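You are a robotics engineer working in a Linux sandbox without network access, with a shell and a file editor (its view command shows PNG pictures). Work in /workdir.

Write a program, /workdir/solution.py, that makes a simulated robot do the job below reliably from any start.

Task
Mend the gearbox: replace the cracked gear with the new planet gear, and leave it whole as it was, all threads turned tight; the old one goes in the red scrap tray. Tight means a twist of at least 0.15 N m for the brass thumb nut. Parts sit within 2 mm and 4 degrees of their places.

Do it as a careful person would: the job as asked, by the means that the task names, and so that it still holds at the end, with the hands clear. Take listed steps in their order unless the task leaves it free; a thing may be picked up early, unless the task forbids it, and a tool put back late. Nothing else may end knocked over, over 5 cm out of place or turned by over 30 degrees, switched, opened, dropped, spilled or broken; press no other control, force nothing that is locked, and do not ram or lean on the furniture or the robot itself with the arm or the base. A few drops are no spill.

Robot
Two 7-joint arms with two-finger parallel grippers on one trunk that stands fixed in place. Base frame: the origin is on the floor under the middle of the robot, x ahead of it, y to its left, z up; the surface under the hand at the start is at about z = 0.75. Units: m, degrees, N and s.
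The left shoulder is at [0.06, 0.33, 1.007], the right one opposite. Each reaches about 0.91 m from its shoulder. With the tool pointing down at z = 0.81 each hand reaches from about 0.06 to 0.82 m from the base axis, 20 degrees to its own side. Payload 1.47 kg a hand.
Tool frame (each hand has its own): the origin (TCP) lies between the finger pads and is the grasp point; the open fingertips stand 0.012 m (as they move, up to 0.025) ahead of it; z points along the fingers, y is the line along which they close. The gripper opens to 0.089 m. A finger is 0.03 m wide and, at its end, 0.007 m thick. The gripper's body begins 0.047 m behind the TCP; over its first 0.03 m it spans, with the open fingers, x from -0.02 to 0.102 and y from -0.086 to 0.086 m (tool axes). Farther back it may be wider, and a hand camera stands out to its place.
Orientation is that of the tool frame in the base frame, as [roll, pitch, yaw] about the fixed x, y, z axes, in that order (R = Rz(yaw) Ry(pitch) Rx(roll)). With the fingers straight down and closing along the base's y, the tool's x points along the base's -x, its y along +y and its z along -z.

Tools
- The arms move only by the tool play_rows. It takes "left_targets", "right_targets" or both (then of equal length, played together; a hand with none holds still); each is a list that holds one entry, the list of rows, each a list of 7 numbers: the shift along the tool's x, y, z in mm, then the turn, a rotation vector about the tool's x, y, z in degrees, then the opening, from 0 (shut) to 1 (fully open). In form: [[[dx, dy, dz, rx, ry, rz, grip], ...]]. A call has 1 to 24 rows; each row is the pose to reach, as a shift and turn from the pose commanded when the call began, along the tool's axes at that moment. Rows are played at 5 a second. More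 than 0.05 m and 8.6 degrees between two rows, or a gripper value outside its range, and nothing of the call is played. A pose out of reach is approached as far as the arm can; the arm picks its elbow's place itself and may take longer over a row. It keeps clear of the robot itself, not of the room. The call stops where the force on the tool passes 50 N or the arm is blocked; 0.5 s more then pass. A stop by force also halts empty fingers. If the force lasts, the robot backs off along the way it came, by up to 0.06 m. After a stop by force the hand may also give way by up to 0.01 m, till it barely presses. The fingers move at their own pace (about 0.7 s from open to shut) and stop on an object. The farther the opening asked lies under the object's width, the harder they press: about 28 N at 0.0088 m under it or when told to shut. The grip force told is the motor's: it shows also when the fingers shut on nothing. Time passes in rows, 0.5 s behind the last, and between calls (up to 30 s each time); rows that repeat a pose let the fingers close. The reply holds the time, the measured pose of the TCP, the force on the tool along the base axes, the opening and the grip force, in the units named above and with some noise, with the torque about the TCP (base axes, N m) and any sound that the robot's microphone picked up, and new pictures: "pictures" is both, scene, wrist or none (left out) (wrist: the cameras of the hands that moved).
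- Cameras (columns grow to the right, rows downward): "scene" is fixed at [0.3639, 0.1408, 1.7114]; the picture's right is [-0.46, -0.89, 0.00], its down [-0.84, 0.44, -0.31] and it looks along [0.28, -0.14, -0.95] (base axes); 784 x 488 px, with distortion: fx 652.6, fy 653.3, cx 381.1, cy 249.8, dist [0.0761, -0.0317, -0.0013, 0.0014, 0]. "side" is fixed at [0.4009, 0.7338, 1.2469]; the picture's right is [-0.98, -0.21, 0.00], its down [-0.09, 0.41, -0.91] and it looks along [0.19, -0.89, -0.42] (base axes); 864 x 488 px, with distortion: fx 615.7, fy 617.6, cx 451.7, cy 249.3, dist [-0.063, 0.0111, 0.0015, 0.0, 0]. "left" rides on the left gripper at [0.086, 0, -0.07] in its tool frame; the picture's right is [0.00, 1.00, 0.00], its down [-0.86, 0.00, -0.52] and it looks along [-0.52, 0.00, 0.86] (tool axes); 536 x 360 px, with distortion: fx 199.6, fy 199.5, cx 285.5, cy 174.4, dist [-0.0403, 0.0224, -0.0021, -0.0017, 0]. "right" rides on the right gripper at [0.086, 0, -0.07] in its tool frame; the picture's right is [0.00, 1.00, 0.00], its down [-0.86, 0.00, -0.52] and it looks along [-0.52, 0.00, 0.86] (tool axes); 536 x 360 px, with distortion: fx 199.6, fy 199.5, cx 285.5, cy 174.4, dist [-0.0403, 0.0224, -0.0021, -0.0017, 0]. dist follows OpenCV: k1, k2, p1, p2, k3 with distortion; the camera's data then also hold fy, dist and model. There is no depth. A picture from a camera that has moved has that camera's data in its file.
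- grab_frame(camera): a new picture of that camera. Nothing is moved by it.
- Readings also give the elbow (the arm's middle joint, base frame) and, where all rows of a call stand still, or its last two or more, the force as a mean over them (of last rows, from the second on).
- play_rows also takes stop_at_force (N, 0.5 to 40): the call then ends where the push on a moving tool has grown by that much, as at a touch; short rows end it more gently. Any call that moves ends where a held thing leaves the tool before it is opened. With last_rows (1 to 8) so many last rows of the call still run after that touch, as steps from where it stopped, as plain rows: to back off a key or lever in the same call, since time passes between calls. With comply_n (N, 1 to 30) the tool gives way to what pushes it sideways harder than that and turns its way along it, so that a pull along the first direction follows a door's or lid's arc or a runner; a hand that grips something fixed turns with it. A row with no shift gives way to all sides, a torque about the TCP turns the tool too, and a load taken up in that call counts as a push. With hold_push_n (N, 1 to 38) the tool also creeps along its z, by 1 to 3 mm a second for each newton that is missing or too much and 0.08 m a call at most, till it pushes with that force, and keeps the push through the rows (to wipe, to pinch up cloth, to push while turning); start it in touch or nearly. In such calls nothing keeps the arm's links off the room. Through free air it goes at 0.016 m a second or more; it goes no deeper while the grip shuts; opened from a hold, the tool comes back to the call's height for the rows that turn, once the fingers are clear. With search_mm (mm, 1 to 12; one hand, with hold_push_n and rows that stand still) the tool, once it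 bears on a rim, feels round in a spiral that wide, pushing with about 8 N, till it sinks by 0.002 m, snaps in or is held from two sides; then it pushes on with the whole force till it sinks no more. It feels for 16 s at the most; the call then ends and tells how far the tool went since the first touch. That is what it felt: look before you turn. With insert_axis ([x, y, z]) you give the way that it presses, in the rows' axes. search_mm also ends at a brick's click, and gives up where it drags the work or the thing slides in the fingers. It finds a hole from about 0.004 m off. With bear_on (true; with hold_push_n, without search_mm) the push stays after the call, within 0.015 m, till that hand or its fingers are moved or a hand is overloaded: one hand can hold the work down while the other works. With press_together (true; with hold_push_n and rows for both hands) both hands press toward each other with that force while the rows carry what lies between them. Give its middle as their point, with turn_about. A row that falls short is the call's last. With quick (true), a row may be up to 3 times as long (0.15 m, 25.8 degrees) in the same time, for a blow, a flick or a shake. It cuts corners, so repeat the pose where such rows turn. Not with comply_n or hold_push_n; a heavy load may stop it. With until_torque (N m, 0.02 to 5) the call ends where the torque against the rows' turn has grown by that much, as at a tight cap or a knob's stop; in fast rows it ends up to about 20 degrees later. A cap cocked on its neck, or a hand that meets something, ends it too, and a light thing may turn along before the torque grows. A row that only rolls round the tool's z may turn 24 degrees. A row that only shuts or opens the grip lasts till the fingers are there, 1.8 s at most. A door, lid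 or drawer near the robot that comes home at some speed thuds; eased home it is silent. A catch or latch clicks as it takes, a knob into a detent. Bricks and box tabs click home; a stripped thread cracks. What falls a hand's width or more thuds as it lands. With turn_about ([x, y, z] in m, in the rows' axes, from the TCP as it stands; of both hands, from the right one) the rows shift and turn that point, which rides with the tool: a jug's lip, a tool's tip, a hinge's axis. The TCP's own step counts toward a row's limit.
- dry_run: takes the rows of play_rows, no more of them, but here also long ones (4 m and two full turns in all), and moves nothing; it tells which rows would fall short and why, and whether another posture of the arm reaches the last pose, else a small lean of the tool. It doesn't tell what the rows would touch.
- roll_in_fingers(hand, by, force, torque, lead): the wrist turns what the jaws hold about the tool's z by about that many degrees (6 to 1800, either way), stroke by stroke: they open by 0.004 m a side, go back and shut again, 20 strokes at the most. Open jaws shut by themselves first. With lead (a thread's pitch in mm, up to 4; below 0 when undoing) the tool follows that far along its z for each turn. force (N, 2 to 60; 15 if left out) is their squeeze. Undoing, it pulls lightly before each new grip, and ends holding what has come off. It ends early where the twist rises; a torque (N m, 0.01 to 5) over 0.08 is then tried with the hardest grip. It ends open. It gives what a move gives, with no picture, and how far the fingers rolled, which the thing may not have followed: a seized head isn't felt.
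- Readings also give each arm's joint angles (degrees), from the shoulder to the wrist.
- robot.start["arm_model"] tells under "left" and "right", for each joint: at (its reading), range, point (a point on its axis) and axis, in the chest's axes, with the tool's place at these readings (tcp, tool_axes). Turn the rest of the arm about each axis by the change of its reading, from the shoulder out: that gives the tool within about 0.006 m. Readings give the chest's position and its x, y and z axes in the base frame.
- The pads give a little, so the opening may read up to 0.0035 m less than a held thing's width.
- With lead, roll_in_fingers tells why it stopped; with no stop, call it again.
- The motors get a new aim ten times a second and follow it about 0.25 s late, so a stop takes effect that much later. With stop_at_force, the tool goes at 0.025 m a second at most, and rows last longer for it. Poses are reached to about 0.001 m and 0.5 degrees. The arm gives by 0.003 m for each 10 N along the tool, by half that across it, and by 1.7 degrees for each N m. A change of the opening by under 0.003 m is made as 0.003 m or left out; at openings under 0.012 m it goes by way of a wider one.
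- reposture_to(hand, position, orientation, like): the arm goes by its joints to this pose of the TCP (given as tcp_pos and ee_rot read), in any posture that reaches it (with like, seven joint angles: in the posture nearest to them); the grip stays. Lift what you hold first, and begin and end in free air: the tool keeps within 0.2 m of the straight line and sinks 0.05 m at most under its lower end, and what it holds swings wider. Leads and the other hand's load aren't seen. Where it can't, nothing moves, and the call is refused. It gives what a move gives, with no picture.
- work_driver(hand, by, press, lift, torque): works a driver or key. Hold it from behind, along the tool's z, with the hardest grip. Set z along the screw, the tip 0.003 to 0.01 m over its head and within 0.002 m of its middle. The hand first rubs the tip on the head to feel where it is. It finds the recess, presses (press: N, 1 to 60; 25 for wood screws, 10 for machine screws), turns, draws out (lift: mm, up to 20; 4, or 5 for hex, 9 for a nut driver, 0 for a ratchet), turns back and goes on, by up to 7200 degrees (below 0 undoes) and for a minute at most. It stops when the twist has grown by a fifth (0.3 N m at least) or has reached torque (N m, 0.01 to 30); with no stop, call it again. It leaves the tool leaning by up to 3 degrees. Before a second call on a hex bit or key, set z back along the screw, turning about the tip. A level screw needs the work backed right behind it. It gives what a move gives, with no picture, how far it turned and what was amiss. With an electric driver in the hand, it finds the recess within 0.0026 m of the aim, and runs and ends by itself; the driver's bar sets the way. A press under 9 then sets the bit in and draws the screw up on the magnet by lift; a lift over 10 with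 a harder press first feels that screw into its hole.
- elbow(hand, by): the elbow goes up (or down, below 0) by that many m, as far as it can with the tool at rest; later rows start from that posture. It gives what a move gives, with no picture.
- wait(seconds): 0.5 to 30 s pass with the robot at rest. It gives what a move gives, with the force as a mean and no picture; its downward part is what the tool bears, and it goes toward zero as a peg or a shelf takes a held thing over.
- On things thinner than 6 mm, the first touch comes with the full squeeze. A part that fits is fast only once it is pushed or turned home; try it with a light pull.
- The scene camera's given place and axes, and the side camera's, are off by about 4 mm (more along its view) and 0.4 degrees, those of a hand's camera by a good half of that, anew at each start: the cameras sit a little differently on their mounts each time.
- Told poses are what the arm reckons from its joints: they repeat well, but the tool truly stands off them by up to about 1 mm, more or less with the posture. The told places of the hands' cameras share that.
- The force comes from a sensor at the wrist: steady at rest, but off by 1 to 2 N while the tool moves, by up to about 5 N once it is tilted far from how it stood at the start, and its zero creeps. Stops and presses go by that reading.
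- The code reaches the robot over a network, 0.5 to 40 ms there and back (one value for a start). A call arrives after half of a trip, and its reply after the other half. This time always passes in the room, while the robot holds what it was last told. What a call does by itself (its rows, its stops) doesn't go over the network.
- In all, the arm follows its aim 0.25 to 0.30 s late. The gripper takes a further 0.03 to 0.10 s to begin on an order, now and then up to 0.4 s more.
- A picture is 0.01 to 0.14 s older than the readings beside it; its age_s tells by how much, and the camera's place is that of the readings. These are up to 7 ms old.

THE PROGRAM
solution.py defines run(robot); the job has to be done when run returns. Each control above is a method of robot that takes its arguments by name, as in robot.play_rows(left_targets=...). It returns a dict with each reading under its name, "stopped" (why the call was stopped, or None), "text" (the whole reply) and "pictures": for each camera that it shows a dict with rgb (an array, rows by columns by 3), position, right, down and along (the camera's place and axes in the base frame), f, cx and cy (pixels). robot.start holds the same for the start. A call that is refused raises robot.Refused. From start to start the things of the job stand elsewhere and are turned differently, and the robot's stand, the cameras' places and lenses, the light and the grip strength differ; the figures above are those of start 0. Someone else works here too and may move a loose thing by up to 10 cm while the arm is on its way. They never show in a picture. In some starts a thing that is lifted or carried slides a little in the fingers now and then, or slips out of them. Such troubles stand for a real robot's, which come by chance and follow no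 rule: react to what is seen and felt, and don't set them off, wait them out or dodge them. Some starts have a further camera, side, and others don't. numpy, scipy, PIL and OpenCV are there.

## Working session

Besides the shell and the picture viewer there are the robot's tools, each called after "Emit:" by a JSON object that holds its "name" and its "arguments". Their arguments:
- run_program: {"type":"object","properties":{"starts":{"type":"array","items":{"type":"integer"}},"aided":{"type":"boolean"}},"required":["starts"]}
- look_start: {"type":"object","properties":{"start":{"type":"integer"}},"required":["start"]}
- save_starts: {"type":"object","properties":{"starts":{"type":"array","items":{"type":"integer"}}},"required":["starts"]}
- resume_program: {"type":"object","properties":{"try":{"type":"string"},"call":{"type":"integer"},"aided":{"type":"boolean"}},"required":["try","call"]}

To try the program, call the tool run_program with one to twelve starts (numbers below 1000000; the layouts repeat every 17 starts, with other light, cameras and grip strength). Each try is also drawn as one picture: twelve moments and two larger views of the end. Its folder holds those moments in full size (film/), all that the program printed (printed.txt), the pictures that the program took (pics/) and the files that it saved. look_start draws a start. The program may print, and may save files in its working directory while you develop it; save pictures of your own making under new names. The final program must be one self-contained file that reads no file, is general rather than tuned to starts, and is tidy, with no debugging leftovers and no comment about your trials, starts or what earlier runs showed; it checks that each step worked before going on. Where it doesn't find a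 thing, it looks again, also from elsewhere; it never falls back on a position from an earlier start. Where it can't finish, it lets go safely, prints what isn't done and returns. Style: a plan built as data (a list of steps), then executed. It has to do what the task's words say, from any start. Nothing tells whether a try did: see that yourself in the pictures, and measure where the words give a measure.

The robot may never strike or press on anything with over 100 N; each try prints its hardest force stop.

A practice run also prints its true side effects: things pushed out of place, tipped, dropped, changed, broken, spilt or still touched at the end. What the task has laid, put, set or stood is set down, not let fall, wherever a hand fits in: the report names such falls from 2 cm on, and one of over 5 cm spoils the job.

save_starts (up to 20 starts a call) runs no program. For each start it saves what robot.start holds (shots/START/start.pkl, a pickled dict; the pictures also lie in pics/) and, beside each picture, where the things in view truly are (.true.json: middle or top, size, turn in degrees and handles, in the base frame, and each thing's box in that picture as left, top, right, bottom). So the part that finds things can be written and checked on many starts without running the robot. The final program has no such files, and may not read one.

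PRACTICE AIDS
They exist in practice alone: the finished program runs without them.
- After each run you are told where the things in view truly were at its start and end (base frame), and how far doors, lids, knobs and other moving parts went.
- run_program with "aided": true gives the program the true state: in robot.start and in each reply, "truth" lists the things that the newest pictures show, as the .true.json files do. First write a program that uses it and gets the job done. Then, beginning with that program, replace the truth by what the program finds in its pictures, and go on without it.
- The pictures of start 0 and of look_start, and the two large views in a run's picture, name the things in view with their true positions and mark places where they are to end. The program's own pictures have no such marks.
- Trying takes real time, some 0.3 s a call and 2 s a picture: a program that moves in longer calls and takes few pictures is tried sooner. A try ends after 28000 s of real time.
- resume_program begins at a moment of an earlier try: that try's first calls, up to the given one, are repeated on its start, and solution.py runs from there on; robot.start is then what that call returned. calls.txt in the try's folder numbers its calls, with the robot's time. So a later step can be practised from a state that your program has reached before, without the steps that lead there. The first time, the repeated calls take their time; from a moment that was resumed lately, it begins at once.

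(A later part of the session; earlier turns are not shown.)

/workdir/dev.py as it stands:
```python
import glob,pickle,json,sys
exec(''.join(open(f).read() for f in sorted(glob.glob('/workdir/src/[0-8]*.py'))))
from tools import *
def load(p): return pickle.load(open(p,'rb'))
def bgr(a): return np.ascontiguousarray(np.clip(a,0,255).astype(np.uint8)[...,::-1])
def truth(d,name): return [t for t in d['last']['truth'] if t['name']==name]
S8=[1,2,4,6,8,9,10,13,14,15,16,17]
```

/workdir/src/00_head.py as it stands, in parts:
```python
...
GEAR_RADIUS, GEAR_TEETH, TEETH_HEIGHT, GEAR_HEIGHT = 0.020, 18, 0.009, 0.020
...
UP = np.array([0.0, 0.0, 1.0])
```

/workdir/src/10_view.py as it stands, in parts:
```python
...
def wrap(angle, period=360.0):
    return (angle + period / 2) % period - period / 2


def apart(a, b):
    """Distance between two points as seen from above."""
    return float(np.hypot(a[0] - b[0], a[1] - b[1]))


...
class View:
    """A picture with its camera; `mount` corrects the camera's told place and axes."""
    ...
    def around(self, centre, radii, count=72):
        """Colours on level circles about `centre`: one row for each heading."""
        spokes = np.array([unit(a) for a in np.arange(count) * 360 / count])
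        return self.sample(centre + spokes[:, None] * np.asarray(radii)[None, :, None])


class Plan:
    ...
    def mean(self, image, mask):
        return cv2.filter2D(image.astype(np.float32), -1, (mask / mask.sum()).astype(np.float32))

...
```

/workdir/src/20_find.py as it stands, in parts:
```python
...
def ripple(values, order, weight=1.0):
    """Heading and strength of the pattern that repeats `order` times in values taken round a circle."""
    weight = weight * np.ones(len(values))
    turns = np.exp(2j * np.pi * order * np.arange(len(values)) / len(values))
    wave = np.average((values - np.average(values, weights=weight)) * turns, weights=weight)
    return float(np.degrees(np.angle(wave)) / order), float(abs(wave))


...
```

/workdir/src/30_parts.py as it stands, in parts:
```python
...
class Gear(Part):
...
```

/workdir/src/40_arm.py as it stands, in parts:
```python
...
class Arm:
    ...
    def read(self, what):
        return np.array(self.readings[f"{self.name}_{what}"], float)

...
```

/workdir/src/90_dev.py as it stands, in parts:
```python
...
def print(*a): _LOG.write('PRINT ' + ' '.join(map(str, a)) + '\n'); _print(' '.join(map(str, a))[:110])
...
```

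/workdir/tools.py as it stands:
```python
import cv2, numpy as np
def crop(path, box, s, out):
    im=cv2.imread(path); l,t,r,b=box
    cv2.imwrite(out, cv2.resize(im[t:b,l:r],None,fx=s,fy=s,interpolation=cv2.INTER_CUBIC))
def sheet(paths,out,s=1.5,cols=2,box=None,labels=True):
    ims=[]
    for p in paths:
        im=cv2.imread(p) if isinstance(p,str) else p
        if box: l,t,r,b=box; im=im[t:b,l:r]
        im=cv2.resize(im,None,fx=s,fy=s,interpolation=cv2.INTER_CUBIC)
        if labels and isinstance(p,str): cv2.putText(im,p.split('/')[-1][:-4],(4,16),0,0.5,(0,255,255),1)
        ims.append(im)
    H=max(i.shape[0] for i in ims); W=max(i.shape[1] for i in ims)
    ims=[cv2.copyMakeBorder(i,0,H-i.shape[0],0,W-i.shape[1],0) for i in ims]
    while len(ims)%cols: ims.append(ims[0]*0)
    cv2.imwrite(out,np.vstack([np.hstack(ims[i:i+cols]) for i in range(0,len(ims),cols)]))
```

```bash
cd /workdir && awk '/STEP 10/,/STEP 11/' runs/012_start7/log.txt | grep -v "truth" | cut -c1-260 | awk 'NR<24 || NR>44' | head -120
```

```text
STEP 10 fit_new_gear[] after call 245 t411
    #246 t412 play r n4 [-0.4, 0.1, -106.5, 0.0, 0.0, -0.0, 0.3] -> [613.2, -134.6, 997.1] [180.0, 0.0, 80.0] F[0.3, 0.0, 0.0] T0.0 w28.9 j7 -57.1 ey -0.2939 
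    #247 t414 play r n4 [0.0, 0.0, -0.0, 0.0, 0.0, -74.5, 0.3] -> [613.4, -134.3, 997.3] [179.6, 0.0, 154.6] F[-0.1, 0.2, 0.0] T0.0 w28.9 j7 -129.1 ey -0.3079 
    #248 t416 play r n11 [143.5, -241.9, -144.9, -0.0, 0.0, 2.3, 0.3] -> [379.8, -291.2, 1141.6] [179.9, 0.0, 152.3] F[0.1, 0.5, 0.3] T0.0 w28.9 j7 -151.6 ey -0.3042 
    #249 t420 play l n16 [-159.0, -374.7, 251.6, -0.0, -0.0, 25.4, 0.6] -> [693.9, 32.6, 889.9] [179.9, -0.2, -177.5] F[-0.4, 0.0, -0.5] T0.03 w54.0 j7 -153.8 ey 0.2089 
    #250 t421 play l n2 [0.0, 0.0, 0.0, 0.0, 0.0, 0.0, 0.6] -> [694.2, 31.5, 890.5] [180.0, 0.0, -177.5] F[-0.1, 0.0, -0.4] T0.0 w54.0 j7 -153.7 ey 0.2089 pictures=wrist
  look_into_gearbox() = (pic250,(0.9638,0,1)) [0.0s]
  teeth(new gear,pic250,[665.5  30.3 801.4]) = (-9.683,0.2017) [0.0s]
  teeth(new gear,pic250,[620.5   4.3 801.4]) = (9.809,0.3798) [0.0s]
    #251 t422 play l n1 [0.9, -1.1, -25.1, 0.0, -0.0, -0.0, 0.6] -> [693.0, 31.1, 915.6] [180.0, 0.0, -177.5] F[-0.6, 0.3, 0.5] T0.0 w54.0 j7 -153.4 ey 0.2089 
    #252 t424 play l n3 [23.7, 12.6, -81.5, 0.0, -0.0, -0.0, 0.6] -> [669.1, 42.3, 996.3] [180.0, 0.0, -177.5] F[-0.5, -0.2, 0.2] T0.0 w54.0 j7 -153.2 ey 0.2171 
    #253 t428 play l n14 [278.6, 259.5, -145.1, -0.0, 0.0, -25.4, 0.6] -> [380.5, 289.9, 1141.3] [-179.8, 0.2, -152.4] F[-0.1, -0.3, 0.2] T0.0 w54.0 j7 -139.0 ey 0.3792 
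    #254 t433 play r n22 [-134.6, 225.2, 158.3, 4.5, -0.6, 164.7, 0.4] -> [604.6, -154.0, 984.2] [179.9, 3.2, -12.7] F[0.3, 0.3, 0.7] T0.0 w36.1 j7 38.0 ey -0.3259 
    #255 t436 play r n13 [113.9, -106.1, 87.3, 6.9, -1.4, 97.2, 0.4] -> [733.9, -74.4, 891.0] [179.7, 5.2, -110.1] F[0.1, 0.3, 0.3] T0.0 w36.1 j7 131.7 ey -0.245 
    #256 t437 play r n2 [0.0, 0.0, 0.0, 0.0, 0.0, 0.0, 0.4] -> [733.6, -74.3, 890.5] [179.7, 5.2, -109.9] F[0.2, 0.4, 0.1] T0.01 w36.1 j7 131.5 ey -0.2448 pictures=wrist
  teeth(new gear,pic256,[748.  -92.2 752.4]) = (8.608,0.136) [0.0s]
  measure(new gear,pic256,[745.5 -81.7 752.4],0.018) = ([748.  -92.2 752.4],8.608) [0.0s]
  look_closely(,new gear,[745.5 -81.7 752.4]) = (pic256,True) [0.1s]
  locate(,new gear) = None [0.1s]
    #257 t438 play r n22 [4.2, -9.9, -0.3, -14.4, 0.1, -162.2, 0.3] -> [733.2, -76.3, 889.5] [180.0, 5.4, -87.6] F[0.0, 0.3, 0.1] T0.01 w28.9 j7 108.7 ey -0.2381  || right hand out of reach, approached as far as the arm can: row 4 (row 4: the arm is stretched;
    #258 t439 play r n22 [6.8, -7.5, -1.2, -15.0, 0.1, -162.0, 0.3] -> [732.9, -76.9, 889.3] [-179.8, 5.4, -84.0] F[0.1, 0.3, -0.1] T0.01 w28.9 j7 105.0 ey -0.2362  || right hand out of reach, approached as far as the arm can: row 1 (row 1: the arm is stretche
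    #259 t440 play r n22 [6.9, -7.2, -1.3, -14.8, -0.2, -159.8, 0.3] -> [731.5, -77.7, 889.7] [-179.8, 5.4, -80.4] F[0.2, 0.3, 0.3] T0.01 w28.9 j7 101.3 ey -0.2362  || right hand out of reach, approached as far as the arm can: row 1 (row 1: the arm is stretche
    #260 t441 play r n22 [7.3, -7.6, -1.1, -15.0, -0.2, -162.1, 0.3] -> [729.4, -78.8, 889.0] [-179.9, 5.4, -76.7] F[0.3, 0.3, 0.2] T0.01 w28.9 j7 97.6 ey -0.2349  || right hand out of reach, approached as far as the arm can: row 1 (row 1: the arm is stretched
PRINT trying again: the right hand did not get where it was sent
    #281 t458 play r n1 [-5.9, -2.2, -5.5, -0.0, 0.0, 0.0, 0.3] -> [708.3, -93.8, 889.8] [180.0, 4.0, 41.8] F[0.4, 0.3, 0.2] T0.0 w28.9 j7 -21.4 ey -0.2312 stop_at_force=15
    #282 t459 play r n1 [-1.8, 0.2, -24.4, 0.0, -0.1, 0.2, 0.3] -> [707.5, -94.3, 914.9] [180.0, 3.8, 41.9] F[0.1, 0.1, 0.2] T0.0 w28.9 j7 -21.7 ey -0.2279 
    #283 t460 play r n3 [-36.2, -12.3, -79.8, -0.0, 0.2, -0.1, 0.3] -> [677.6, -104.8, 996.7] [-180.0, 3.9, 41.9] F[0.1, 0.3, -0.2] T0.0 w28.9 j7 -21.6 ey -0.2391 
    #284 t462 play r n5 [0.0, 0.0, -0.0, 0.0, 0.0, -113.1, 0.3] -> [677.4, -104.8, 997.6] [-176.6, -1.5, 155.4] F[0.4, 0.2, 0.3] T0.0 w28.9 j7 -131.2 ey -0.2501 
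    #285 t465 play r n13 [195.0, -301.3, -121.8, -3.5, -1.4, 2.9, 0.3] -> [379.7, -289.2, 1142.5] [179.9, 0.0, 152.2] F[0.4, 0.4, 0.1] T-0.01 w28.9 j7 -149.3 ey -0.3149 
    #286 t470 play l n16 [-158.7, -374.5, 251.7, -0.0, 0.0, 25.3, 0.6] -> [695.5, 32.4, 891.5] [-179.9, 0.2, -177.5] F[-0.1, -0.2, 0.3] T0.0 w54.0 j7 -153.5 ey 0.2101 
    #287 t471 play l n2 [0.0, 0.0, 0.0, 0.0, 0.0, 0.0, 0.6] -> [695.3, 32.4, 890.4] [-179.9, 0.2, -177.5] F[-0.5, -0.2, -0.2] T0.0 w54.0 j7 -153.5 ey 0.2101 pictures=wrist
  look_into_gearbox() = (pic287,(0.9599,0,1)) [0.0s]
  teeth(new gear,pic287,[665.5  30.3 801.4]) = (-9.631,0.2115) [0.0s]
  teeth(new gear,pic287,[620.5   4.3 801.4]) = (9.711,0.3725) [0.0s]
    #288 t472 play l n1 [0.1, -0.4, -24.8, -0.0, -0.1, -0.0, 0.6] -> [694.2, 32.5, 915.9] [-179.9, 0.3, -177.5] F[-0.4, -0.5, 1.2] T0.0 w54.0 j7 -153.3 ey 0.211 
    #289 t474 play l n3 [23.5, 12.5, -81.6, -0.0, -0.1, 0.0, 0.6] -> [670.2, 43.7, 995.7] [-179.9, 0.2, -177.5] F[-0.4, 0.0, 0.0] T0.0 w54.0 j7 -153.1 ey 0.2189 
    #290 t478 play l n14 [279.0, 258.6, -146.7, -0.1, 0.3, -25.4, 0.6] -> [380.8, 289.8, 1142.4] [-179.9, 0.1, -152.2] F[-0.6, 0.1, 0.2] T0.0 w54.0 j7 -138.9 ey 0.3772 
    #291 t482 play r n17 [-235.9, 342.4, 251.8, -1.1, -4.9, -26.4, 0.4] -> [748.2, -97.1, 887.3] [-179.7, 4.8, 178.6] F[0.3, 0.2, -0.7] T0.0 w36.1 j7 -154.9 ey -0.2481 
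    #292 t483 play r n2 [0.0, 0.0, 0.0, 0.0, 0.0, 0.0, 0.4] -> [748.3, -97.7, 890.0] [-179.8, 5.0, 178.5] F[0.3, 0.1, 0.2] T0.0 w36.1 j7 -154.9 ey -0.2489 pictures=wrist
  teeth(new gear,pic292,[743.  -92.3 752.4]) = (8.588,0.1103) [0.0s]
  measure(new gear,pic292,[748.  -92.2 752.4],0.018) = ([743.  -92.3 752.4],8.588) [0.0s]
  look_closely(,new gear,[748.  -92.2 752.4]) = (pic292,True) [0.1s]
  locate(,new gear) = None [0.1s]
    #293 t484 play r n3 [24.2, 3.4, -2.6, 0.8, 4.9, 20.0, 0.3] -> [724.2, -93.8, 889.8] [-179.8, 0.1, 158.6] F[0.2, 0.1, 0.1] T0.0 w28.9 j7 -135.4 ey -0.2457 
    #294 t488 play r n8 [-9.0, 8.0, 78.9, -0.0, 0.0, 0.0, 0.3] -> [735.5, -89.2, 811.4] [-179.9, 0.0, 158.5] F[0.4, 0.1, 0.3] T0.01 w28.9 j7 -135.2 ey -0.242 stop_at_force=6
    #295 t489 play r n2 [-0.0, -0.0, 20.0, -0.0, -0.0, -0.0, 0.3] -> [735.7, -89.9, 791.9] [-179.9, 0.0, 158.5] F[0.3, 0.0, 0.3] T0.0 w28.9 j7 -135.1 ey -0.2431 stop_at_force=6
    #296 t492 play r n12 [0.1, 0.1, 11.1, -0.0, -0.0, -0.0, 0.3] -> [736.0, -89.3, 784.4] [-179.9, 0.0, 158.5] F[0.4, 0.5, 0.7] T0.0 w28.9 j7 -135.1 ey -0.2429 stop_at_force=2.5 || stopped in row 12 (right hand): the force on the tool changed by as much as was
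    #297 t493 play r n1 [0.4, -0.2, -2.0, -0.1, -0.0, -0.1, 0.3] -> [735.2, -89.9, 786.1] [-179.9, 0.0, 158.5] F[0.3, 0.2, 0.3] T0.01 w28.9 j7 -135.0 ey -0.244 
    #298 t494 play r n1 [0.0, 0.0, 0.0, 0.0, 0.0, 0.0, 0.0] -> [735.3, -89.9, 786.4] [-179.9, 0.0, 158.5] F[0.3, 0.2, 0.7] T0.0 w17.5 j7 -135.0 ey -0.244 
    #299 t495 play r n1 [0.0, -0.5, -25.0, -0.0, -0.0, 0.0, 0.0] -> [734.7, -90.0, 810.9] [179.9, 0.1, 158.5] F[0.2, 0.0, 0.2] T0.0 w17.5 j7 -135.1 ey -0.2439 
    #300 t497 play r n3 [9.0, -7.8, -79.1, 0.0, -0.1, -0.0, 0.0] -> [724.1, -94.5, 890.4] [179.9, 0.1, 158.5] F[0.2, 0.2, 0.0] T0.0 w17.5 j7 -135.3 ey -0.2479 
  take(,new gear,(3.202,right,[735.5 -89.4 752.4],338.6,0)) = None [0.0s]
  free_spot(,new gear,(left,right),[605.5  30.3 752.4]) = [ 475.5 -109.7  752.4] [0.1s]
    #301 t500 play r n9 [232.9, -108.6, -0.4, 0.0, 0.1, -16.5, 0.0] -> [467.4, -110.5, 890.1] [179.9, 0.1, 174.8] F[0.2, 0.1, 0.3] T0.0 w17.5 j7 -144.7 ey -0.303 
    #302 t504 play r n10 [0.0, 0.1, 97.2, 0.0, 0.0, -0.0, 0.0] -> [467.4, -110.2, 792.7] [-179.9, 0.0, 175.1] F[0.1, 0.3, 0.1] T0.01 w17.5 j7 -138.9 ey -0.297 stop_at_force=6
    #303 t507 play r n13 [-0.0, 0.1, 12.9, -0.0, 0.0, 0.0, 0.0] -> [468.3, -109.8, 785.4] [180.0, 0.1, 175.1] F[0.2, 0.1, 0.5] T0.0 w17.5 j7 -138.3 ey -0.2962 stop_at_force=2.5 || stopped in row 10 (right hand): the force on the tool changed by as much as was 
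    #304 t508 play r n1 [0.0, 0.0, 0.0, 0.0, 0.0, 0.0, 0.3] -> [467.3, -110.4, 785.5] [180.0, 0.1, 175.1] F[0.2, 0.2, 0.3] T0.0 w29.6 j7 -138.4 ey -0.2961 
    #305 t509 play r n4 [0.6, -0.6, -105.0, -0.0, -0.0, 0.0, 0.3] -> [466.3, -111.3, 890.4] [179.9, 0.1, 175.2] F[0.3, 0.1, -0.1] T0.0 w29.6 j7 -145.2 ey -0.304 
  set_down(,right,[ 475.5 -109.7  752.4]) = None [0.0s]
    #306 t511 play r n4 [0.6, -0.8, -106.6, 0.0, -0.0, -0.1, 0.3] -> [466.4, -111.8, 997.8] [179.9, 0.1, 175.3] F[0.2, 0.2, 0.3] T0.01 w29.6 j7 -148.2 ey -0.3071 
    #307 t513 play r n9 [70.9, -185.2, -145.1, 0.0, 0.1, 23.1, 0.3] -> [379.7, -290.6, 1141.6] [-179.8, 0.0, 152.1] F[0.3, 0.0, 0.1] T0.01 w29.6 j7 -150.0 ey -0.311 
    #308 t518 play l n17 [87.5, -407.6, 251.7, -0.0, 0.0, 32.7, 0.4] -> [493.7, -111.1, 891.7] [179.9, 0.1, 175.0] F[-0.2, 0.4, 0.0] T-0.01 w36.1 j7 -137.1 ey 0.1939 
    #309 t519 play l n2 [0.0, 0.0, 0.0, 0.0, 0.0, 0.0, 0.4] -> [493.7, -111.0, 891.6] [179.9, 0.1, 175.0] F[-0.3, 0.1, 0.0] T-0.01 w36.1 j7 -137.1 ey 0.1939 pictures=wrist
  teeth(new gear,pic309,[ 478.  -110.8  752.4]) = (7.068,0.06206) [0.0s]
  measure(new gear,pic309,[ 476.4 -109.8  752.4],0.018) = ([ 478.  -110.8  752.4],7.068) [0.0s]
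  look_closely(,new gear,[ 476.4 -109.8  749.7]) = (pic309,True) [0.1s]
  locate(,new gear) = None [0.1s]
    #310 t521 play l n1 [18.4, -1.0, 0.3, 0.0, 0.0, -1.9, 0.3] -> [475.2, -110.2, 890.2] [179.9, 0.1, 176.9] F[-0.4, 0.5, 0.0] T0.0 w28.9 j7 -134.0 ey 0.1982 
    #311 t525 play l n10 [0.1, -0.1, 99.0, 0.0, 0.0, -0.0, 0.3] -> [474.8, -110.9, 790.6] [179.9, 0.1, 176.8] F[-0.4, 0.2, 0.0] T0.0 w28.9 j7 -133.6 ey 0.177 stop_at_force=6
    #312 t528 play l n11 [-0.0, 0.0, 10.9, 0.0, 0.0, -0.0, 0.3] -> [475.1, -111.2, 785.1] [179.9, 0.1, 176.8] F[-0.3, 0.2, 0.6] T0.0 w28.9 j7 -133.5 ey 0.1759 stop_at_force=2.5 || stopped in row 10 (left hand): the force on the tool changed by as much as was a
    #313 t528 play l n1 [0.1, 0.6, -2.0, 0.1, 0.1, -0.2, 0.3] -> [475.7, -109.8, 787.0] [179.9, 0.1, 177.4] F[-0.5, 0.1, -0.1] T0.0 w28.9 j7 -133.1 ey 0.177 
    #314 t529 play l n1 [0.0, 0.0, 0.0, 0.0, 0.0, 0.0, 0.0] -> [474.6, -110.2, 787.1] [179.9, 0.1, 177.4] F[-0.6, 0.3, -0.3] T0.0 w17.5 j7 -133.0 ey 0.177 
    #315 t530 play l n4 [0.4, 0.3, -103.4, 0.0, -0.1, -0.3, 0.0] -> [474.6, -109.5, 890.6] [179.9, 0.0, 177.4] F[-0.2, 0.4, -0.3] T0.0 w17.5 j7 -133.4 ey 0.1989 
  take(,new gear,(0.2918,left,[ 475.  -110.6  752.4],357,0)) = None [0.0s]
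    #316 t532 play l n4 [0.0, 0.0, -0.0, 0.0, 0.0, -77.6, 0.0] -> [475.0, -109.1, 890.5] [-179.8, -0.2, -104.7] F[-0.2, 0.5, -0.1] T0.01 w17.5 j7 -60.4 ey 0.184 
    #317 t534 play l n8 [-195.4, -100.1, 0.2, -0.1, -0.0, -45.0, 0.0] -> [621.6, 52.6, 889.8] [179.7, -0.4, -60.2] F[-0.5, 0.1, -0.5] T0.01 w17.5 j7 -40.1 ey 0.2121 
    #318 t535 play l n2 [-0.1, -0.1, 12.1, 0.0, -0.1, -0.0, 0.0] -> [621.7, 53.8, 878.1] [179.8, -0.3, -59.7] F[-0.1, 0.1, -0.1] T0.0 w17.5 j7 -40.7 ey 0.207 stop_at_force=6
    #319 t536 play l n2 [0.0, 0.0, 0.0, 0.0, 0.0, 0.0, 0.0] -> [621.6, 53.9, 877.9] [179.8, -0.3, -59.7] F[-0.1, 0.0, -0.1] T0.0 w17.5 j7 -40.7 ey 0.207 pictures=wrist
  teeth(new gear,pic319,[618.7  57.3 842.1]) = (6.709,0.01534) [0.0s]
  measure(new gear,pic319,[620.3  56.8 842.1],0.007) = ([618.7  57.3 842.1],6.709) [0.0s]
  teeth(new gear,pic319,[618.7  57.3 842.1]) = (2.03,0.02333) [0.0s]
  measure_held(new gear,pic319,[620.3  56.8 842.1],130,120.3) = ([618.7  57.3 842.1],2.03) [0.0s]
  present(,[620.5  56.2 801.4],120) = None [0.1s]
    #320 t537 play l n2 [1.3, -1.8, 0.2, 0.1, -0.1, -8.2, 0.0] -> [623.8, 53.4, 877.7] [179.8, -0.1, -51.8] F[-0.3, 0.2, -0.3] T0.0 w17.5 j7 -33.2 ey 0.2038 
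    #321 t538 play l n2 [0.0, 0.0, 15.7, 0.0, -0.0, -0.0, 0.0] -> [623.6, 53.5, 861.0] [179.8, -0.1, -51.9] F[-0.3, 0.1, 0.0] T0.0 w17.5 j7 -33.5 ey 0.202 stop_at_force=6
    #322 t540 play l n22 [-0.0, 0.0, 22.9, 0.0, 0.0, 0.0, 0.0] -> [623.7, 53.1, 858.6] [179.8, -0.2, -51.9] F[0.0, -0.1, 0.7] T0.0 w17.5 j7 -33.5 ey 0.2021 stop_at_force=2.5 || stopped in row 6 (left hand): the force on the tool changed by as much as was asked
    #323 t543 play l n4 [0.0, 0.0, 0.0, 0.0, 0.0, 0.0, 0.0] -> [624.2, 52.6, 848.0] [-180.0, -0.1, -51.9] F[-0.3, 0.2, 0.7] T0.0 w17.5 j7 -33.3 ey 0.2 hold_push_n=4 search_mm=2 || the left tool went since the first touch: [0.0005, -0.0007, -0.0104] | stopped i
    #324 t544 play l n14 [0.0, -0.0, 13.8, 0.0, -0.1, -0.2, 0.0] -> [624.2, 52.5, 848.0] [-180.0, -0.1, -51.9] F[0.1, 0.2, 0.4] T0.0 w17.5 j7 -33.3 ey 0.2 stop_at_force=2.5 || stopped in row 3 (left hand): the force on the tool changed by as much as was asked;
    #325 t545 play l n1 [0.0, 0.0, -2.0, 0.0, 0.0, 0.0, 0.0] -> [624.2, 52.5, 850.1] [-180.0, -0.1, -51.9] F[-0.4, 0.3, 0.0] T0.0 w17.5 j7 -33.3 ey 0.2002 
    #326 t546 play l n16 [-0.1, -0.1, 15.8, 0.0, -0.1, -0.2, 0.0] -> [624.3, 52.2, 848.0] [-180.0, -0.2, -51.9] F[-0.4, 0.4, -0.2] T0.0 w17.5 j7 -33.3 ey 0.2 stop_at_force=2.5 || stopped in row 5 (left hand): the force on the tool changed by as much as was ask
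    #327 t547 play l n1 [0.0, 0.0, -2.0, 0.0, 0.0, 0.0, 0.0] -> [624.2, 52.3, 850.3] [-180.0, -0.2, -51.9] F[-0.3, 0.5, -0.3] T-0.01 w17.5 j7 -33.2 ey 0.201 
    #328 t548 play l n17 [-0.4, -0.2, 15.8, 0.0, -0.2, -3.2, 0.0] -> [624.3, 52.1, 848.2] [-180.0, -0.2, -51.4] F[-0.2, 0.6, 0.1] T0.0 w17.5 j7 -32.8 ey 0.2 stop_at_force=2.5 || stopped in row 5 (left hand): the force on the tool changed by as much as was aske
    #329 t549 play l n1 [0.0, 0.0, -2.0, 0.0, 0.0, 0.0, 0.0] -> [624.2, 52.4, 850.1] [180.0, -0.2, -50.9] F[-0.4, 0.5, -0.1] T0.0 w17.5 j7 -32.3 ey 0.1999 
    #330 t550 play l n16 [-0.4, -0.2, 16.0, -0.0, -0.2, 3.4, 0.0] -> [624.0, 52.7, 848.1] [-180.0, -0.2, -51.4] F[-0.1, 0.3, 0.1] T-0.01 w17.5 j7 -32.8 ey 0.2009 stop_at_force=2.5 || stopped in row 4 (left hand): the force on the tool changed by as much as was
    #331 t551 play l n1 [0.0, 0.0, -2.0, 0.0, 0.0, 0.0, 0.0] -> [623.9, 52.7, 849.9] [-180.0, -0.2, -51.4] F[-0.3, 0.3, 0.0] T0.0 w17.5 j7 -32.8 ey 0.2009 
    #332 t553 play l n16 [0.2, -0.1, 15.9, 0.0, -0.2, -5.7, 0.0] -> [624.2, 52.6, 847.9] [-180.0, -0.2, -50.1] F[0.0, 0.3, 0.3] T0.0 w17.5 j7 -31.6 ey 0.2001 stop_at_force=2.5 || stopped in row 5 (left hand): the force on the tool changed by as much as was ask
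    #333 t554 play l n1 [0.0, 0.0, -2.0, 0.0, 0.0, 0.0, 0.0] -> [624.3, 52.6, 850.2] [-180.0, -0.2, -50.1] F[-0.4, 0.3, -0.3] T0.0 w17.5 j7 -31.6 ey 0.2009 
PRINT trying again: the new gear does not go down on its pin
    #334 t556 play l n2 [0.2, -0.1, -40.5, -0.0, -0.0, 0.0, 0.0] -> [623.9, 52.9, 890.1] [-180.0, -0.3, -50.1] F[-0.2, 0.4, -0.2] T0.0 w17.5 j7 -30.8 ey 0.207 stop_at_force=15
  free_spot(,new gear,(left,left),[605.5  30.3 752.4]) = [695.5 140.3 752.4] [0.0s]
    #335 t557 play l n3 [0.0, 0.0, -0.0, 0.0, 0.0, 64.9, 0.0] -> [624.0, 53.1, 890.3] [-179.8, 0.0, -114.8] F[0.0, 0.4, -0.5] T0.0 w17.5 j7 -90.7 ey 0.229 
    #336 t559 play l n7 [-105.7, -25.0, -0.1, -0.2, 0.0, 45.0, 0.0] -> [691.1, 137.3, 891.8] [-179.9, 0.0, -159.9] F[-0.2, 0.4, 0.4] T0.0 w17.5 j7 -142.9 ey 0.2611 
    #337 t563 play l n10 [-0.1, 0.1, 97.4, -0.0, 0.0, 0.0, 0.0] -> [691.4, 138.5, 792.2] [180.0, -0.1, -159.7] F[-0.2, 0.2, -0.1] T0.01 w17.5 j7 -142.4 ey 0.2579 stop_at_force=6
    #338 t565 play l n13 [0.0, -0.1, 12.9, -0.0, -0.0, 0.0, 0.0] -> [691.6, 138.6, 789.0] [180.0, 0.0, -159.7] F[-0.3, 0.5, 0.0] T0.0 w17.5 j7 -142.4 ey 0.2578 stop_at_force=2.5 || stopped in row 7 (left hand): the force on the tool changed by as much as was a
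    #339 t566 play l n1 [0.0, 0.0, 0.0, 0.0, 0.0, 0.0, 0.3] -> [691.4, 139.3, 789.0] [180.0, 0.0, -159.7] F[-0.2, 0.2, 0.0] T0.01 w29.6 j7 -142.4 ey 0.258 
    #340 t567 play l n4 [-0.0, 0.6, -101.4, 0.0, -0.0, 0.0, 0.3] -> [690.8, 140.0, 890.0] [179.9, -0.1, -159.7] F[-0.4, 0.3, -0.7] T0.0 w29.6 j7 -142.2 ey 0.265 
  set_down(,left,[695.5 140.3 752.4]) = None [0.0s]
    #341 t569 play l n4 [33.1, -101.4, -0.1, 0.0, -0.0, 17.8, 0.6] -> [694.7, 32.7, 890.2] [-179.9, -0.2, -177.6] F[-0.6, 0.3, 0.0] T0.0 w53.6 j7 -150.7 ey 0.2202 
    #342 t570 play l n2 [0.0, 0.0, 0.0, 0.0, 0.0, 0.0, 0.6] -> [694.9, 33.0, 890.6] [-179.8, -0.1, -177.6] F[-0.4, 0.3, -0.1] T0.0 w53.6 j7 -150.7 ey 0.2202 pictures=wrist
  look_into_gearbox() = (pic342,(0.9631,0,1)) [0.0s]
  teeth(new gear,pic342,[665.5  30.3 801.4]) = (-9.737,0.1927) [0.0s]
  teeth(new gear,pic342,[620.5   4.3 801.4]) = (9.774,0.3689) [0.0s]
    #343 t571 play l n4 [-19.8, 116.3, -0.1, -0.0, -0.1, -29.6, 0.4] -> [709.8, 148.9, 890.8] [-179.8, -0.1, -147.8] F[-0.4, 0.2, -0.1] T-0.01 w35.7 j7 -132.6 ey 0.2631 
    #344 t572 play l n2 [0.0, 0.0, 0.0, 0.0, 0.0, 0.0, 0.4] -> [710.2, 150.0, 890.3] [-180.0, -0.1, -147.9] F[-0.4, 0.4, 0.0] T0.01 w35.7 j7 -132.7 ey 0.2628 pictures=wrist
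  teeth(new gear,pic344,[695.6 139.9 752.4]) = (-9.654,0.1415) [0.0s]
  measure(new gear,pic344,[695.6 140.8 752.4],0.018) = ([695.6 139.9 752.4],-9.654) [0.0s]
  look_closely(,new gear,[695.6 140.8 753.2]) = (pic344,True) [0.1s]
  locate(,new gear) = None [0.1s]
    #345 t574 play l n2 [20.4, -0.1, 0.0, -0.0, -0.0, 11.7, 0.3] -> [692.5, 139.0, 890.0] [-180.0, -0.1, -159.6] F[-0.3, 0.2, 0.0] T0.01 w29.6 j7 -142.3 ey 0.2641 
    #346 t578 play l n10 [-0.1, -0.0, 98.9, -0.0, -0.0, 0.0, 0.3] -> [692.3, 139.2, 791.1] [-180.0, -0.1, -159.6] F[-0.4, 0.3, -0.1] T0.0 w29.6 j7 -141.8 ey 0.2611 stop_at_force=6
```

```bash
cd /workdir && sed -n 408,440p runs/012_start1/log.txt | cut -c1-420; grep -ho "||.*" runs/012_start*/log.txt | sed 's/[0-9.]\+/N/g' | cut -c1-130 | sort | uniq -c | sort -rn | head -20
```

```text
STEP 12 screw_on_nut[0] after call 293 t494
    #294 t495 play l n5 [117.1, -38.5, -0.2, 0.0, 0.1, 0.8, 0.4] -> [496.4, 41.5, 888.9] [-179.9, 0.2, 180.0] F[-0.2, 0.2, 0.6] T-0.02 w36.0 j7 -145.6 ey 0.264 
    #295 t496 play l n2 [0.0, 0.0, 0.0, 0.0, 0.0, 0.0, 0.4] -> [496.6, 41.1, 889.2] [-179.9, 0.1, 180.0] F[-0.2, 0.1, 0.2] T-0.03 w36.0 j7 -145.7 ey 0.264 pictures=wrist
      truth sun gea [586, 80, 811] -90/0; planet  [616, 80, 811] 10/0; planet  [571, 106, 811] 131/0; planet  [571, 54, 811] -110/0; ring ge [586, 80, 811] -90/0; gearbox [586, 80, 826] -90/0; brass t [476, 40, 759] -30/0; brass t [526, 210, 759] -15/0; brass t [616, 210, 759] -37/0; cracked [696, -52, 766] -10/0; red scr [699, -52, 763] 94/0
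  measure(first nut,pic295,[476.4  40.4 751.3],0.018) = ([476.3  40.3 751.3],0) [0.0s]
  look_closely(,first nut,[476.4  40.4 751.7]) = (pic295,True) [0.1s]
  locate(,first nut) = None [0.1s]
    #296 t497 play l n1 [20.1, -0.4, -0.1, -0.0, 0.0, -0.0, 0.4] -> [476.6, 40.5, 889.4] [-179.9, 0.2, 180.0] F[0.0, 0.4, 0.1] T-0.03 w36.0 j7 -144.4 ey 0.27 
    #297 t502 play l n11 [0.1, -0.0, 108.0, -0.0, 0.0, -0.0, 0.4] -> [476.2, 40.0, 780.5] [-179.9, 0.0, 180.0] F[-0.2, 0.1, 0.0] T-0.03 w36.0 j7 -144.2 ey 0.2399 stop_at_force=6
    #298 t504 play l n11 [-0.0, 0.0, 10.9, -0.0, -0.0, 0.0, 0.4] -> [475.8, 40.5, 775.9] [-179.9, 0.1, 180.0] F[0.0, 0.4, 0.5] T-0.03 w36.0 j7 -144.1 ey 0.238 stop_at_force=2.5 || stopped in row 7 (left hand): the force on the tool changed by as much as was asked; the commanded pose now lies on the row's line, as far along as the tool got
    #299 t505 play l n1 [-0.5, -0.3, -3.5, -0.1, 0.1, -0.0, 0.4] -> [476.8, 39.7, 779.4] [-179.9, 0.1, 180.0] F[-0.1, 0.1, 0.0] T-0.04 w36.0 j7 -144.2 ey 0.2388 
    #300 t506 play l n1 [0.0, 0.0, 0.0, 0.0, 0.0, 0.0, 0.0] -> [476.7, 39.7, 779.4] [-179.9, 0.1, 180.0] F[0.0, 0.0, -0.1] T-0.04 w0.0 j7 -144.2 ey 0.2388 
    #301 t507 play l n1 [0.0, 0.0, 0.0, 0.0, 0.0, 0.0, 0.4] -> [476.7, 39.7, 779.4] [-179.9, 0.1, 180.0] F[0.0, 0.1, 0.0] T-0.04 w36.0 j7 -144.2 ey 0.2388 
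  take(,first nut,(0.005322,left,[476.3  40.3 751.3],0,0)) !! Again('the fingers did not get hold of the first nut')
PRINT trying again: the fingers did not get hold of the first nut
    #302 t512 play l n4 [-0.3, -0.5, -109.9, -0.0, -0.1, -0.0, 0.4] -> [477.1, 38.6, 889.6] [-179.9, 0.1, 180.0] F[-0.2, -0.1, 0.0] T-0.03 w36.0 j7 -144.4 ey 0.268 stop_at_force=15
    #303 t513 play l n1 [-19.5, 0.8, 0.1, -0.0, 0.1, -0.0, 0.4] -> [496.3, 39.7, 889.1] [-179.9, 0.0, 180.0] F[-0.3, -0.1, 0.1] T-0.04 w36.0 j7 -145.7 ey 0.2641 
    #304 t514 play l n2 [0.0, 0.0, 0.0, 0.0, 0.0, 0.0, 0.4] -> [496.0, 39.7, 889.2] [-179.9, 0.1, 180.0] F[-0.3, -0.1, 0.1] T-0.04 w36.0 j7 -145.7 ey 0.2641 pictures=wrist
      truth sun gea [586, 80, 811] -90/0; planet  [616, 80, 811] 10/0; planet  [571, 106, 811] 131/0; planet  [571, 54, 811] -110/0; ring ge [586, 80, 811] -90/0; gearbox [586, 80, 826] -90/0; brass t [471, -37, 759] -26/0; brass t [526, 210, 759] -15/0; brass t [616, 210, 759] -37/0; cracked [696, -52, 766] -10/0; red scr [699, -52, 763] 94/0
  measure(first nut,pic304,[476.3  40.3 751.3],0.018) = None [0.0s]
  look_closely(,first nut,[476.3  40.3 751.5]) = (pic304,False) [0.1s]
  hints(first nut,pic304,[586.2  80.4 751.3],0.35) = ([472.2 -39.6 751.3],[614.2 208.4 751.3],[528.2 212.4 751.3],[796.2 298.4 751.3],[826.2 318.4 751.3],[860.2 430.4 751.3]) [0.0s]
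    #305 t515 play l n3 [4.3, -83.2, -0.0, -0.0, 0.0, 10.0, 0.4] -> [492.2, -43.5, 888.8] [179.9, -0.1, 170.1] F[-0.4, -0.1, 0.0] T-0.03 w36.0 j7 -146.7 ey 0.2308 
    #306 t516 play l n2 [0.0, 0.0, 0.0, 0.0, 0.0, 0.0, 0.4] -> [492.3, -43.4, 889.0] [179.9, 0.0, 170.1] F[-0.2, 0.3, 0.1] T-0.03 w36.0 j7 -146.7 ey 0.2308 pictures=wrist
      truth sun gea [586, 80, 811] -90/0; planet  [616, 80, 811] 10/0; planet  [571, 106, 811] 131/0; planet  [571, 54, 811] -110/0; ring ge [586, 80, 811] -90/0; gearbox [586, 80, 826] -90/0; brass t [471, -37, 759] -26/0; brass t [526, 210, 759] -15/0; brass t [616, 210, 759] -37/0; cracked [696, -52, 766] -10/0; red scr [699, -52, 763] 94/0
  measure(first nut,pic306,[472.2 -39.6 751.3],0.018) = ([471.7 -37.5 751.3],0) [0.0s]
  look_closely(,first nut,[472.2 -39.6 751.3]) = (pic306,True) [0.1s]
  locate(,first nut) = None [0.2s]
    #307 t517 play l n1 [20.9, 2.1, -0.1, 0.0, -0.0, 0.0, 0.4] -> [471.9, -37.8, 888.8] [179.9, 0.0, 170.1] F[0.0, -0.1, 0.1] T-0.04 w36.0 j7 -145.8 ey 0.239 
    #308 t522 play l n11 [0.0, 0.0, 107.9, 0.0, -0.0, 0.0, 0.4] -> [471.7, -37.5, 781.1] [179.9, -0.1, 170.1] F[-0.1, -0.1, 0.2] T-0.04 w36.0 j7 -145.2 ey 0.2109 stop_at_force=6
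    #309 t524 play l n11 [-0.0, -0.0, 11.0, 0.0, -0.0, 0.0, 0.4] -> [471.9, -37.6, 776.1] [179.9, -0.1, 170.1] F[-0.4, 0.4, 0.9] T-0.04 w36.0 j7 -145.1 ey 0.2101 stop_at_force=2.5 || stopped in row 8 (left hand): the force on the tool changed by as much as was asked; the commanded pose now lies on the row's line, as far along as the tool got
    #310 t524 play l n1 [0.2, 0.1, -3.5, 0.1, -0.1, 0.1, 0.4] -> [471.9, -37.6, 779.5] [-180.0, 0.0, 170.1] F[-0.1, 0.1, 0.0] T-0.04 w36.0 j7 -145.1 ey 0.2111 
    #311 t525 play l n1 [0.0, 0.0, 0.0, 0.0, 0.0, 0.0, 0.0] -> [471.9, -37.5, 779.5] [179.9, 0.0, 169.9] F[0.2, 0.3, 0.0] T-0.04 w22.9 j7 -145.3 ey 0.2111 
     63 || stopped in row N (left hand): the force on the tool changed by as much as was asked; the commanded pose now lies on the row's l
     24 || right hand out of reach, approached as far as the arm can: row N (row N: the arm is stretched; short by N m and N degrees)
      9 || stopped in row N (left hand): the torque grew by the amount asked; the commanded pose is now the measured one
      8 || stopped in row N (right hand): the force on the tool changed by as much as was asked; the commanded pose now lies on the row's 
      5 || taken
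      3 || the left tool went since the first touch: [N, -N, -N] | stopped in row N (left hand): it sank and bears again, or is held from 
      1 || the left tool went since the first touch: [-N, N, -N] | stopped in row N (left hand): it sank and bears again, or is held from 
      1 || stopped in row N (left hand): the held thing left the tool; the commanded pose is now the measured one
```

```bash
cd /workdir && cat >> tools.py <<'E'
def pic(run,n):
    import pickle
    d=pickle.load(open(f'/workdir/runs/{run}/p{n}.pkl','rb')); P=d['pic']; P['rgb']=cv2.imdecode(P['rgb'],1); return P,d['last']
def state(run,k):
    import pickle,zlib,base64
    return pickle.loads(zlib.decompress(base64.b64decode(open(f'/workdir/runs/{run}/state{k}.txt').read())))
E
grep -n "measure_held(new" runs/012_start*/log.txt | cut -c1-200; grep -A1 "#319 " runs/012_start7/log.txt | tail -1 | cut -c1-700; python3 - <<'E'
from dev import *
ims=[]
import re
for r in ['012_start7','012_start0','012_start1']:
    for n in re.findall(r'measure_held\(new gear,pic(\d+)',open(f'runs/{r}/log.txt').read()):
        P,l=pic(r,n); ims.append(bgr(P['rgb'])[110:270,185:385])
sheet(ims,'v/a.png',s=3,cols=2)
E
```

```text
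runs/012_start0/log.txt:362:  measure_held(new gear,pic260,[570.5  55.8 841.1],109.9,120) = ([570.8  56.2 841.1],9.713) [0.0s]
runs/012_start1/log.txt:370:  measure_held(new gear,pic267,[571.2 106.1 841.6],130.5,120.3) = ([570.8 105.4 841.6],-9.812) [0.0s]
runs/012_start7/log.txt:440:  measure_held(new gear,pic319,[620.3  56.8 842.1],130,120.3) = ([618.7  57.3 842.1],2.03) [0.0s]
runs/012_start7/log.txt:495:  measure_held(new gear,pic355,[620.5  56.4 842.2],89.75,119.8) = ([619.6  56.4 842.2],7.229) [0.0s]
      truth sun gea [636, 30, 811] -89/0; planet  [666, 30, 811] 10/0; planet  [619, 58, 851] -30/0; planet  [621, 4, 811] -110/0; ring ge [636, 30, 811] -90/0; gearbox [576, 180, 756] -70/0; brass t [525, -10, 759] -17/0; brass t [525, 70, 759] -12/0; brass t [526, -70, 759] -18/0; cracked [614, -137, 766] -100/0; red scr [620, -134, 763] 148/0
```

View /workdir/v/a.png

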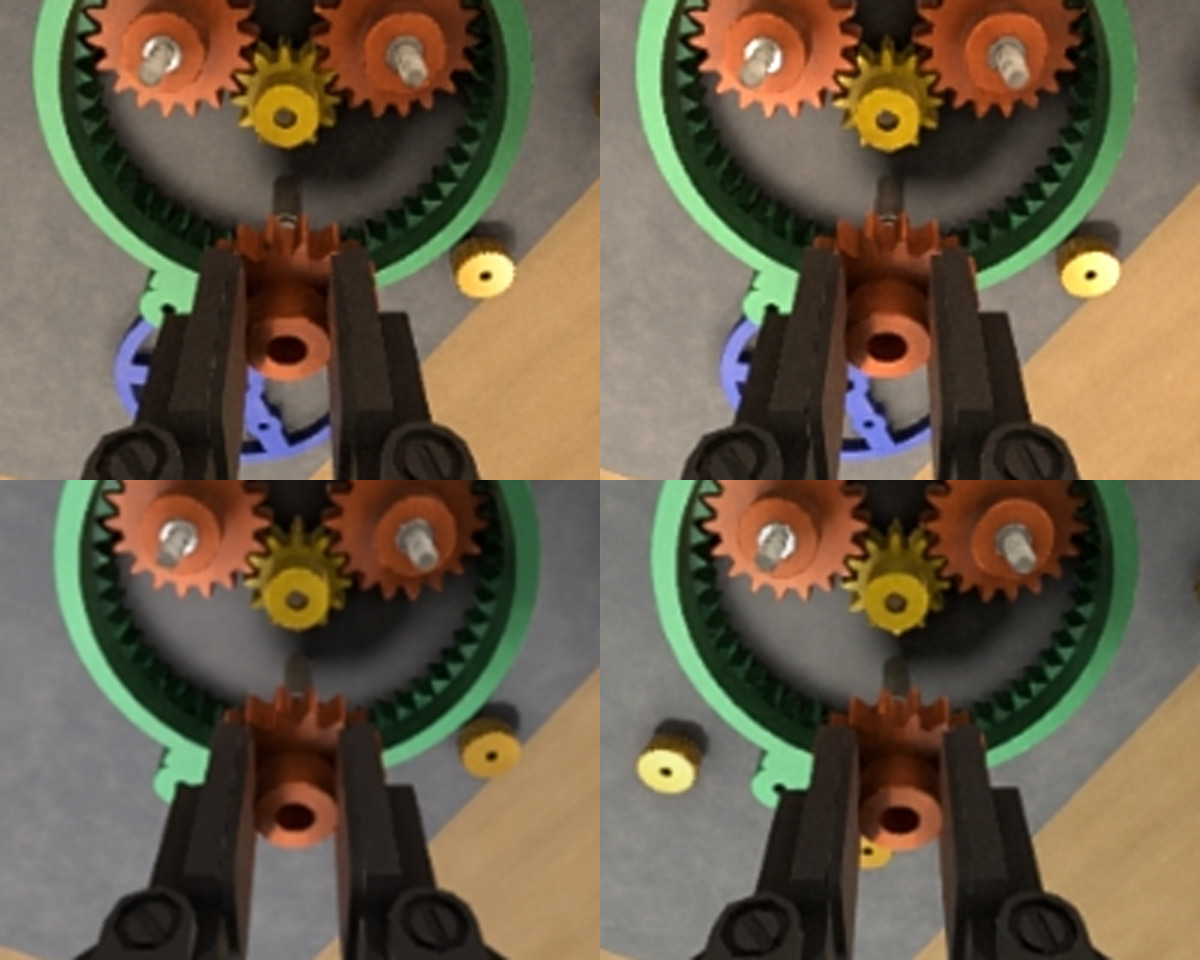

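```bash
cd /workdir && cat > t_teeth.py <<'E'
from dev import *
import re,glob,os
def teeth2(view,place,toward=None,mode='min',rad=(0.0178,0.0192)):
    v=[]
    for h in ({'min':(0,TEETH_HEIGHT),'top':(TEETH_HEIGHT,),'bot':(0,)}[mode]):
        c=view.around(place+UP*h,np.linspace(*rad,4),8*GEAR_TEETH)[0]
        v.append(((c[...,0]-c[...,1])/(c[...,0]+25)).clip(0).mean(1))
    tooth=np.min(v,0)
    off=abs(wrap(np.arange(len(tooth))*360/len(tooth)-(toward or 0)))
    w=np.ones(len(tooth)) if toward is None else (1-off/30).clip(0)
    t,s=ripple(tooth,GEAR_TEETH,w); return t,s
g=Gear('g')
for r in sorted(glob.glob('runs/01[0-9]_start*')):
    if not os.path.exists(r+'/state4.txt'): continue
    L=open(r+'/log.txt').read(); r=r[5:]; st=state(r,4)
    for m in re.finditer(r'(measure_held|measure|teeth)\(new gear,pic(\d+),\[([^\]]*)\](.*)',L):
        kind,n=m.group(1),m.group(2); P,l=pic(r,n)
        if 'None' in m.group(4) or not l.get('truth'): continue
        pl=np.array(m.group(3).split(),float)/1000
        if kind!='teeth': pl=np.array(re.search(r'= \(\[([^\]]*)',m.group(4)).group(1).split(),float)/1000
        if kind=='teeth' and abs(pl[2]-.801)>.003: continue
        if kind=='measure' and pl[2]>.8: continue
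        left=np.linalg.norm(np.array(P['position'])-l['left_tcp_pos'])<0.15
        v=View(P,st[1 if left else 2]['mount'])
        T=[t for t in l['truth'] if 'gear' in t['name'] and 'centre' in t and apart(t['centre'],pl)<0.006]
        if not T: continue
        tw=l['left_ee_rot'][2] if kind=='measure_held' else None
        o=[teeth2(v,pl,tw,m_) for m_ in ('top','bot','min')]
        print(r,n,kind[:12].ljust(12),' '.join(f"{wrap(a-T[0]['yaw'],20):5.1f}/{b:.3f}" for a,b in o))
E
python3 t_teeth.py
```

```text
012_start0 247 teeth          1.4/0.026  -0.9/0.014   0.8/0.026
012_start0 247 teeth         -0.7/0.055   0.9/0.029  -0.6/0.058
012_start0 249 measure        3.4/0.005  -0.8/0.017  -0.5/0.017
012_start0 260 measure_held   8.8/0.004  -0.3/0.056  -0.3/0.056
012_start1 255 teeth          1.5/0.023  -0.5/0.023   0.5/0.032
012_start1 255 teeth         -0.5/0.061   0.9/0.031  -0.4/0.062
012_start1 257 measure        8.5/0.009  -0.2/0.023  -0.0/0.013
012_start1 267 measure_held  -7.3/0.003   0.1/0.054   0.1/0.054
012_start7 250 teeth          1.4/0.016   0.1/0.030   0.6/0.031
012_start7 250 teeth         -0.4/0.062   1.0/0.025  -0.3/0.061
012_start7 256 measure        0.9/0.008  -2.2/0.007  -0.8/0.017
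012_start7 287 teeth          1.4/0.020   0.2/0.029   0.7/0.034
012_start7 287 teeth         -0.6/0.063   1.1/0.026  -0.6/0.060
012_start7 309 measure        8.2/0.013  -0.0/0.021   0.9/0.005
012_start7 319 measure_held   7.4/0.006   0.0/0.063   0.0/0.063
012_start7 342 teeth          0.9/0.014  -0.1/0.032   0.2/0.035
012_start7 342 teeth         -0.6/0.063   0.8/0.023  -0.6/0.060
012_start7 344 measure        6.0/0.002   0.4/0.026   0.6/0.019
012_start7 355 measure_held  -8.7/0.006  -0.0/0.069  -0.0/0.069
```

```bash
cd /workdir && grep -B7 -A3 "left the tool" runs/012_start12/log.txt | cut -c1-250; grep -l "left the tool" runs/*/log.txt runs/*/printed.txt runs/*/calls.txt; for f in $(grep -l "left the tool" runs/01[01]*/log.txt); do grep -B6 -A1 "left the tool" $f | cut -c1-250; done; cat runs/012_start12/printed.txt | cut -c1-300; ls runs/012_start12/film
```

```text
    #182 t294 play l n1 [0.0, 0.0, 0.0, 0.0, 0.0, 0.0, 0.4] -> [621.2, 3.1, 862.8] [-179.9, 0.0, 125.9] F[-0.2, 0.0, 0.1] T0.0 w35.5 j7 137.4 ey 0.133 
    #183 t297 play l n14 [0.0, 0.0, -0.0, 0.0, 0.0, 312.1, 0.4] -> [621.6, 3.9, 863.1] [180.0, 0.0, 173.7] F[0.0, -0.3, 0.1] T0.0 w35.5 j7 -153.0 ey 0.226 
    #184 t298 play l n1 [0.1, 0.1, 0.0, 0.0, -0.0, -0.1, 0.4] -> [621.6, 3.8, 863.1] [179.9, 0.0, 173.8] F[0.0, -0.1, 0.2] T0.0 w35.5 j7 -152.9 ey 0.226 
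    #185 t299 play l n1 [0.0, 0.0, 0.0, 0.0, 0.0, 0.0, 0.0] -> [621.5, 3.6, 863.1] [179.9, 0.0, 173.8] F[0.1, -1.0, 0.3] T0.02 w22.7 j7 -152.9 ey 0.2259 
    #186 t302 play l n14 [0.0, 0.0, -0.7, 0.0, 0.0, -312.0, 0.0] -> [620.8, 3.6, 863.9] [179.8, 0.1, 126.0] F[0.1, -1.3, -0.2] T0.0 w22.7 j7 137.9 ey 0.1349 
    #187 t303 play l n1 [0.0, 0.0, -3.0, 0.0, 0.0, 0.0, 0.0] -> [621.0, 4.1, 867.1] [179.8, 0.0, 125.9] F[0.0, -0.1, -0.4] T0.0 w22.7 j7 137.9 ey 0.135 
  on_thread(left) = False [0.0s]
    #188 t304 play l n1 [0.4, 0.1, -23.5, 0.1, -0.0, -0.0, 0.0] -> [620.9, 4.9, 890.1] [179.8, 0.0, 125.8] F[0.0, -0.2, 0.2] T0.0 w0.0 j7 138.5 ey 0.1399  || stopped in row 1 (left hand): the held thing left the tool; the commanded pose is now the me
PRINT trying again: the third nut slipped out of the fingers
    #189 t307 play l n11 [0.0, 0.0, -0.0, 0.0, 0.0, 261.0, 0.4] -> [621.1, 4.4, 890.4] [-179.9, 0.2, -135.4] F[0.0, -0.6, 0.3] T0.0 w35.8 j7 -105.4 ey 0.2149 
    #190 t309 play l n6 [-13.6, -15.2, -0.1, 0.0, 0.2, 45.0, 0.4] -> [641.1, 3.7, 890.8] [-179.9, 0.1, 179.7] F[-0.3, -0.1, 0.0] T0.01 w35.8 j7 -148.1 ey 0.223 
runs/012_start12/log.txt
runs/008_start2/printed.txt
runs/008_start4/printed.txt
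trying again: the third nut slipped out of the fingers
stopped: the third nut is nowhere to be seen; not done: take off nut 3, take off the cover, find the cracked g
t=357 calls=220 right elbow min -0.415
00_0s.png
01_18s.png
02_42s.png
03_59s.png
04_82s.png
05_104s.png
06_132s.png
07_168s.png
08_212s.png
09_250s.png
10_313s.png
11_357s.png
```

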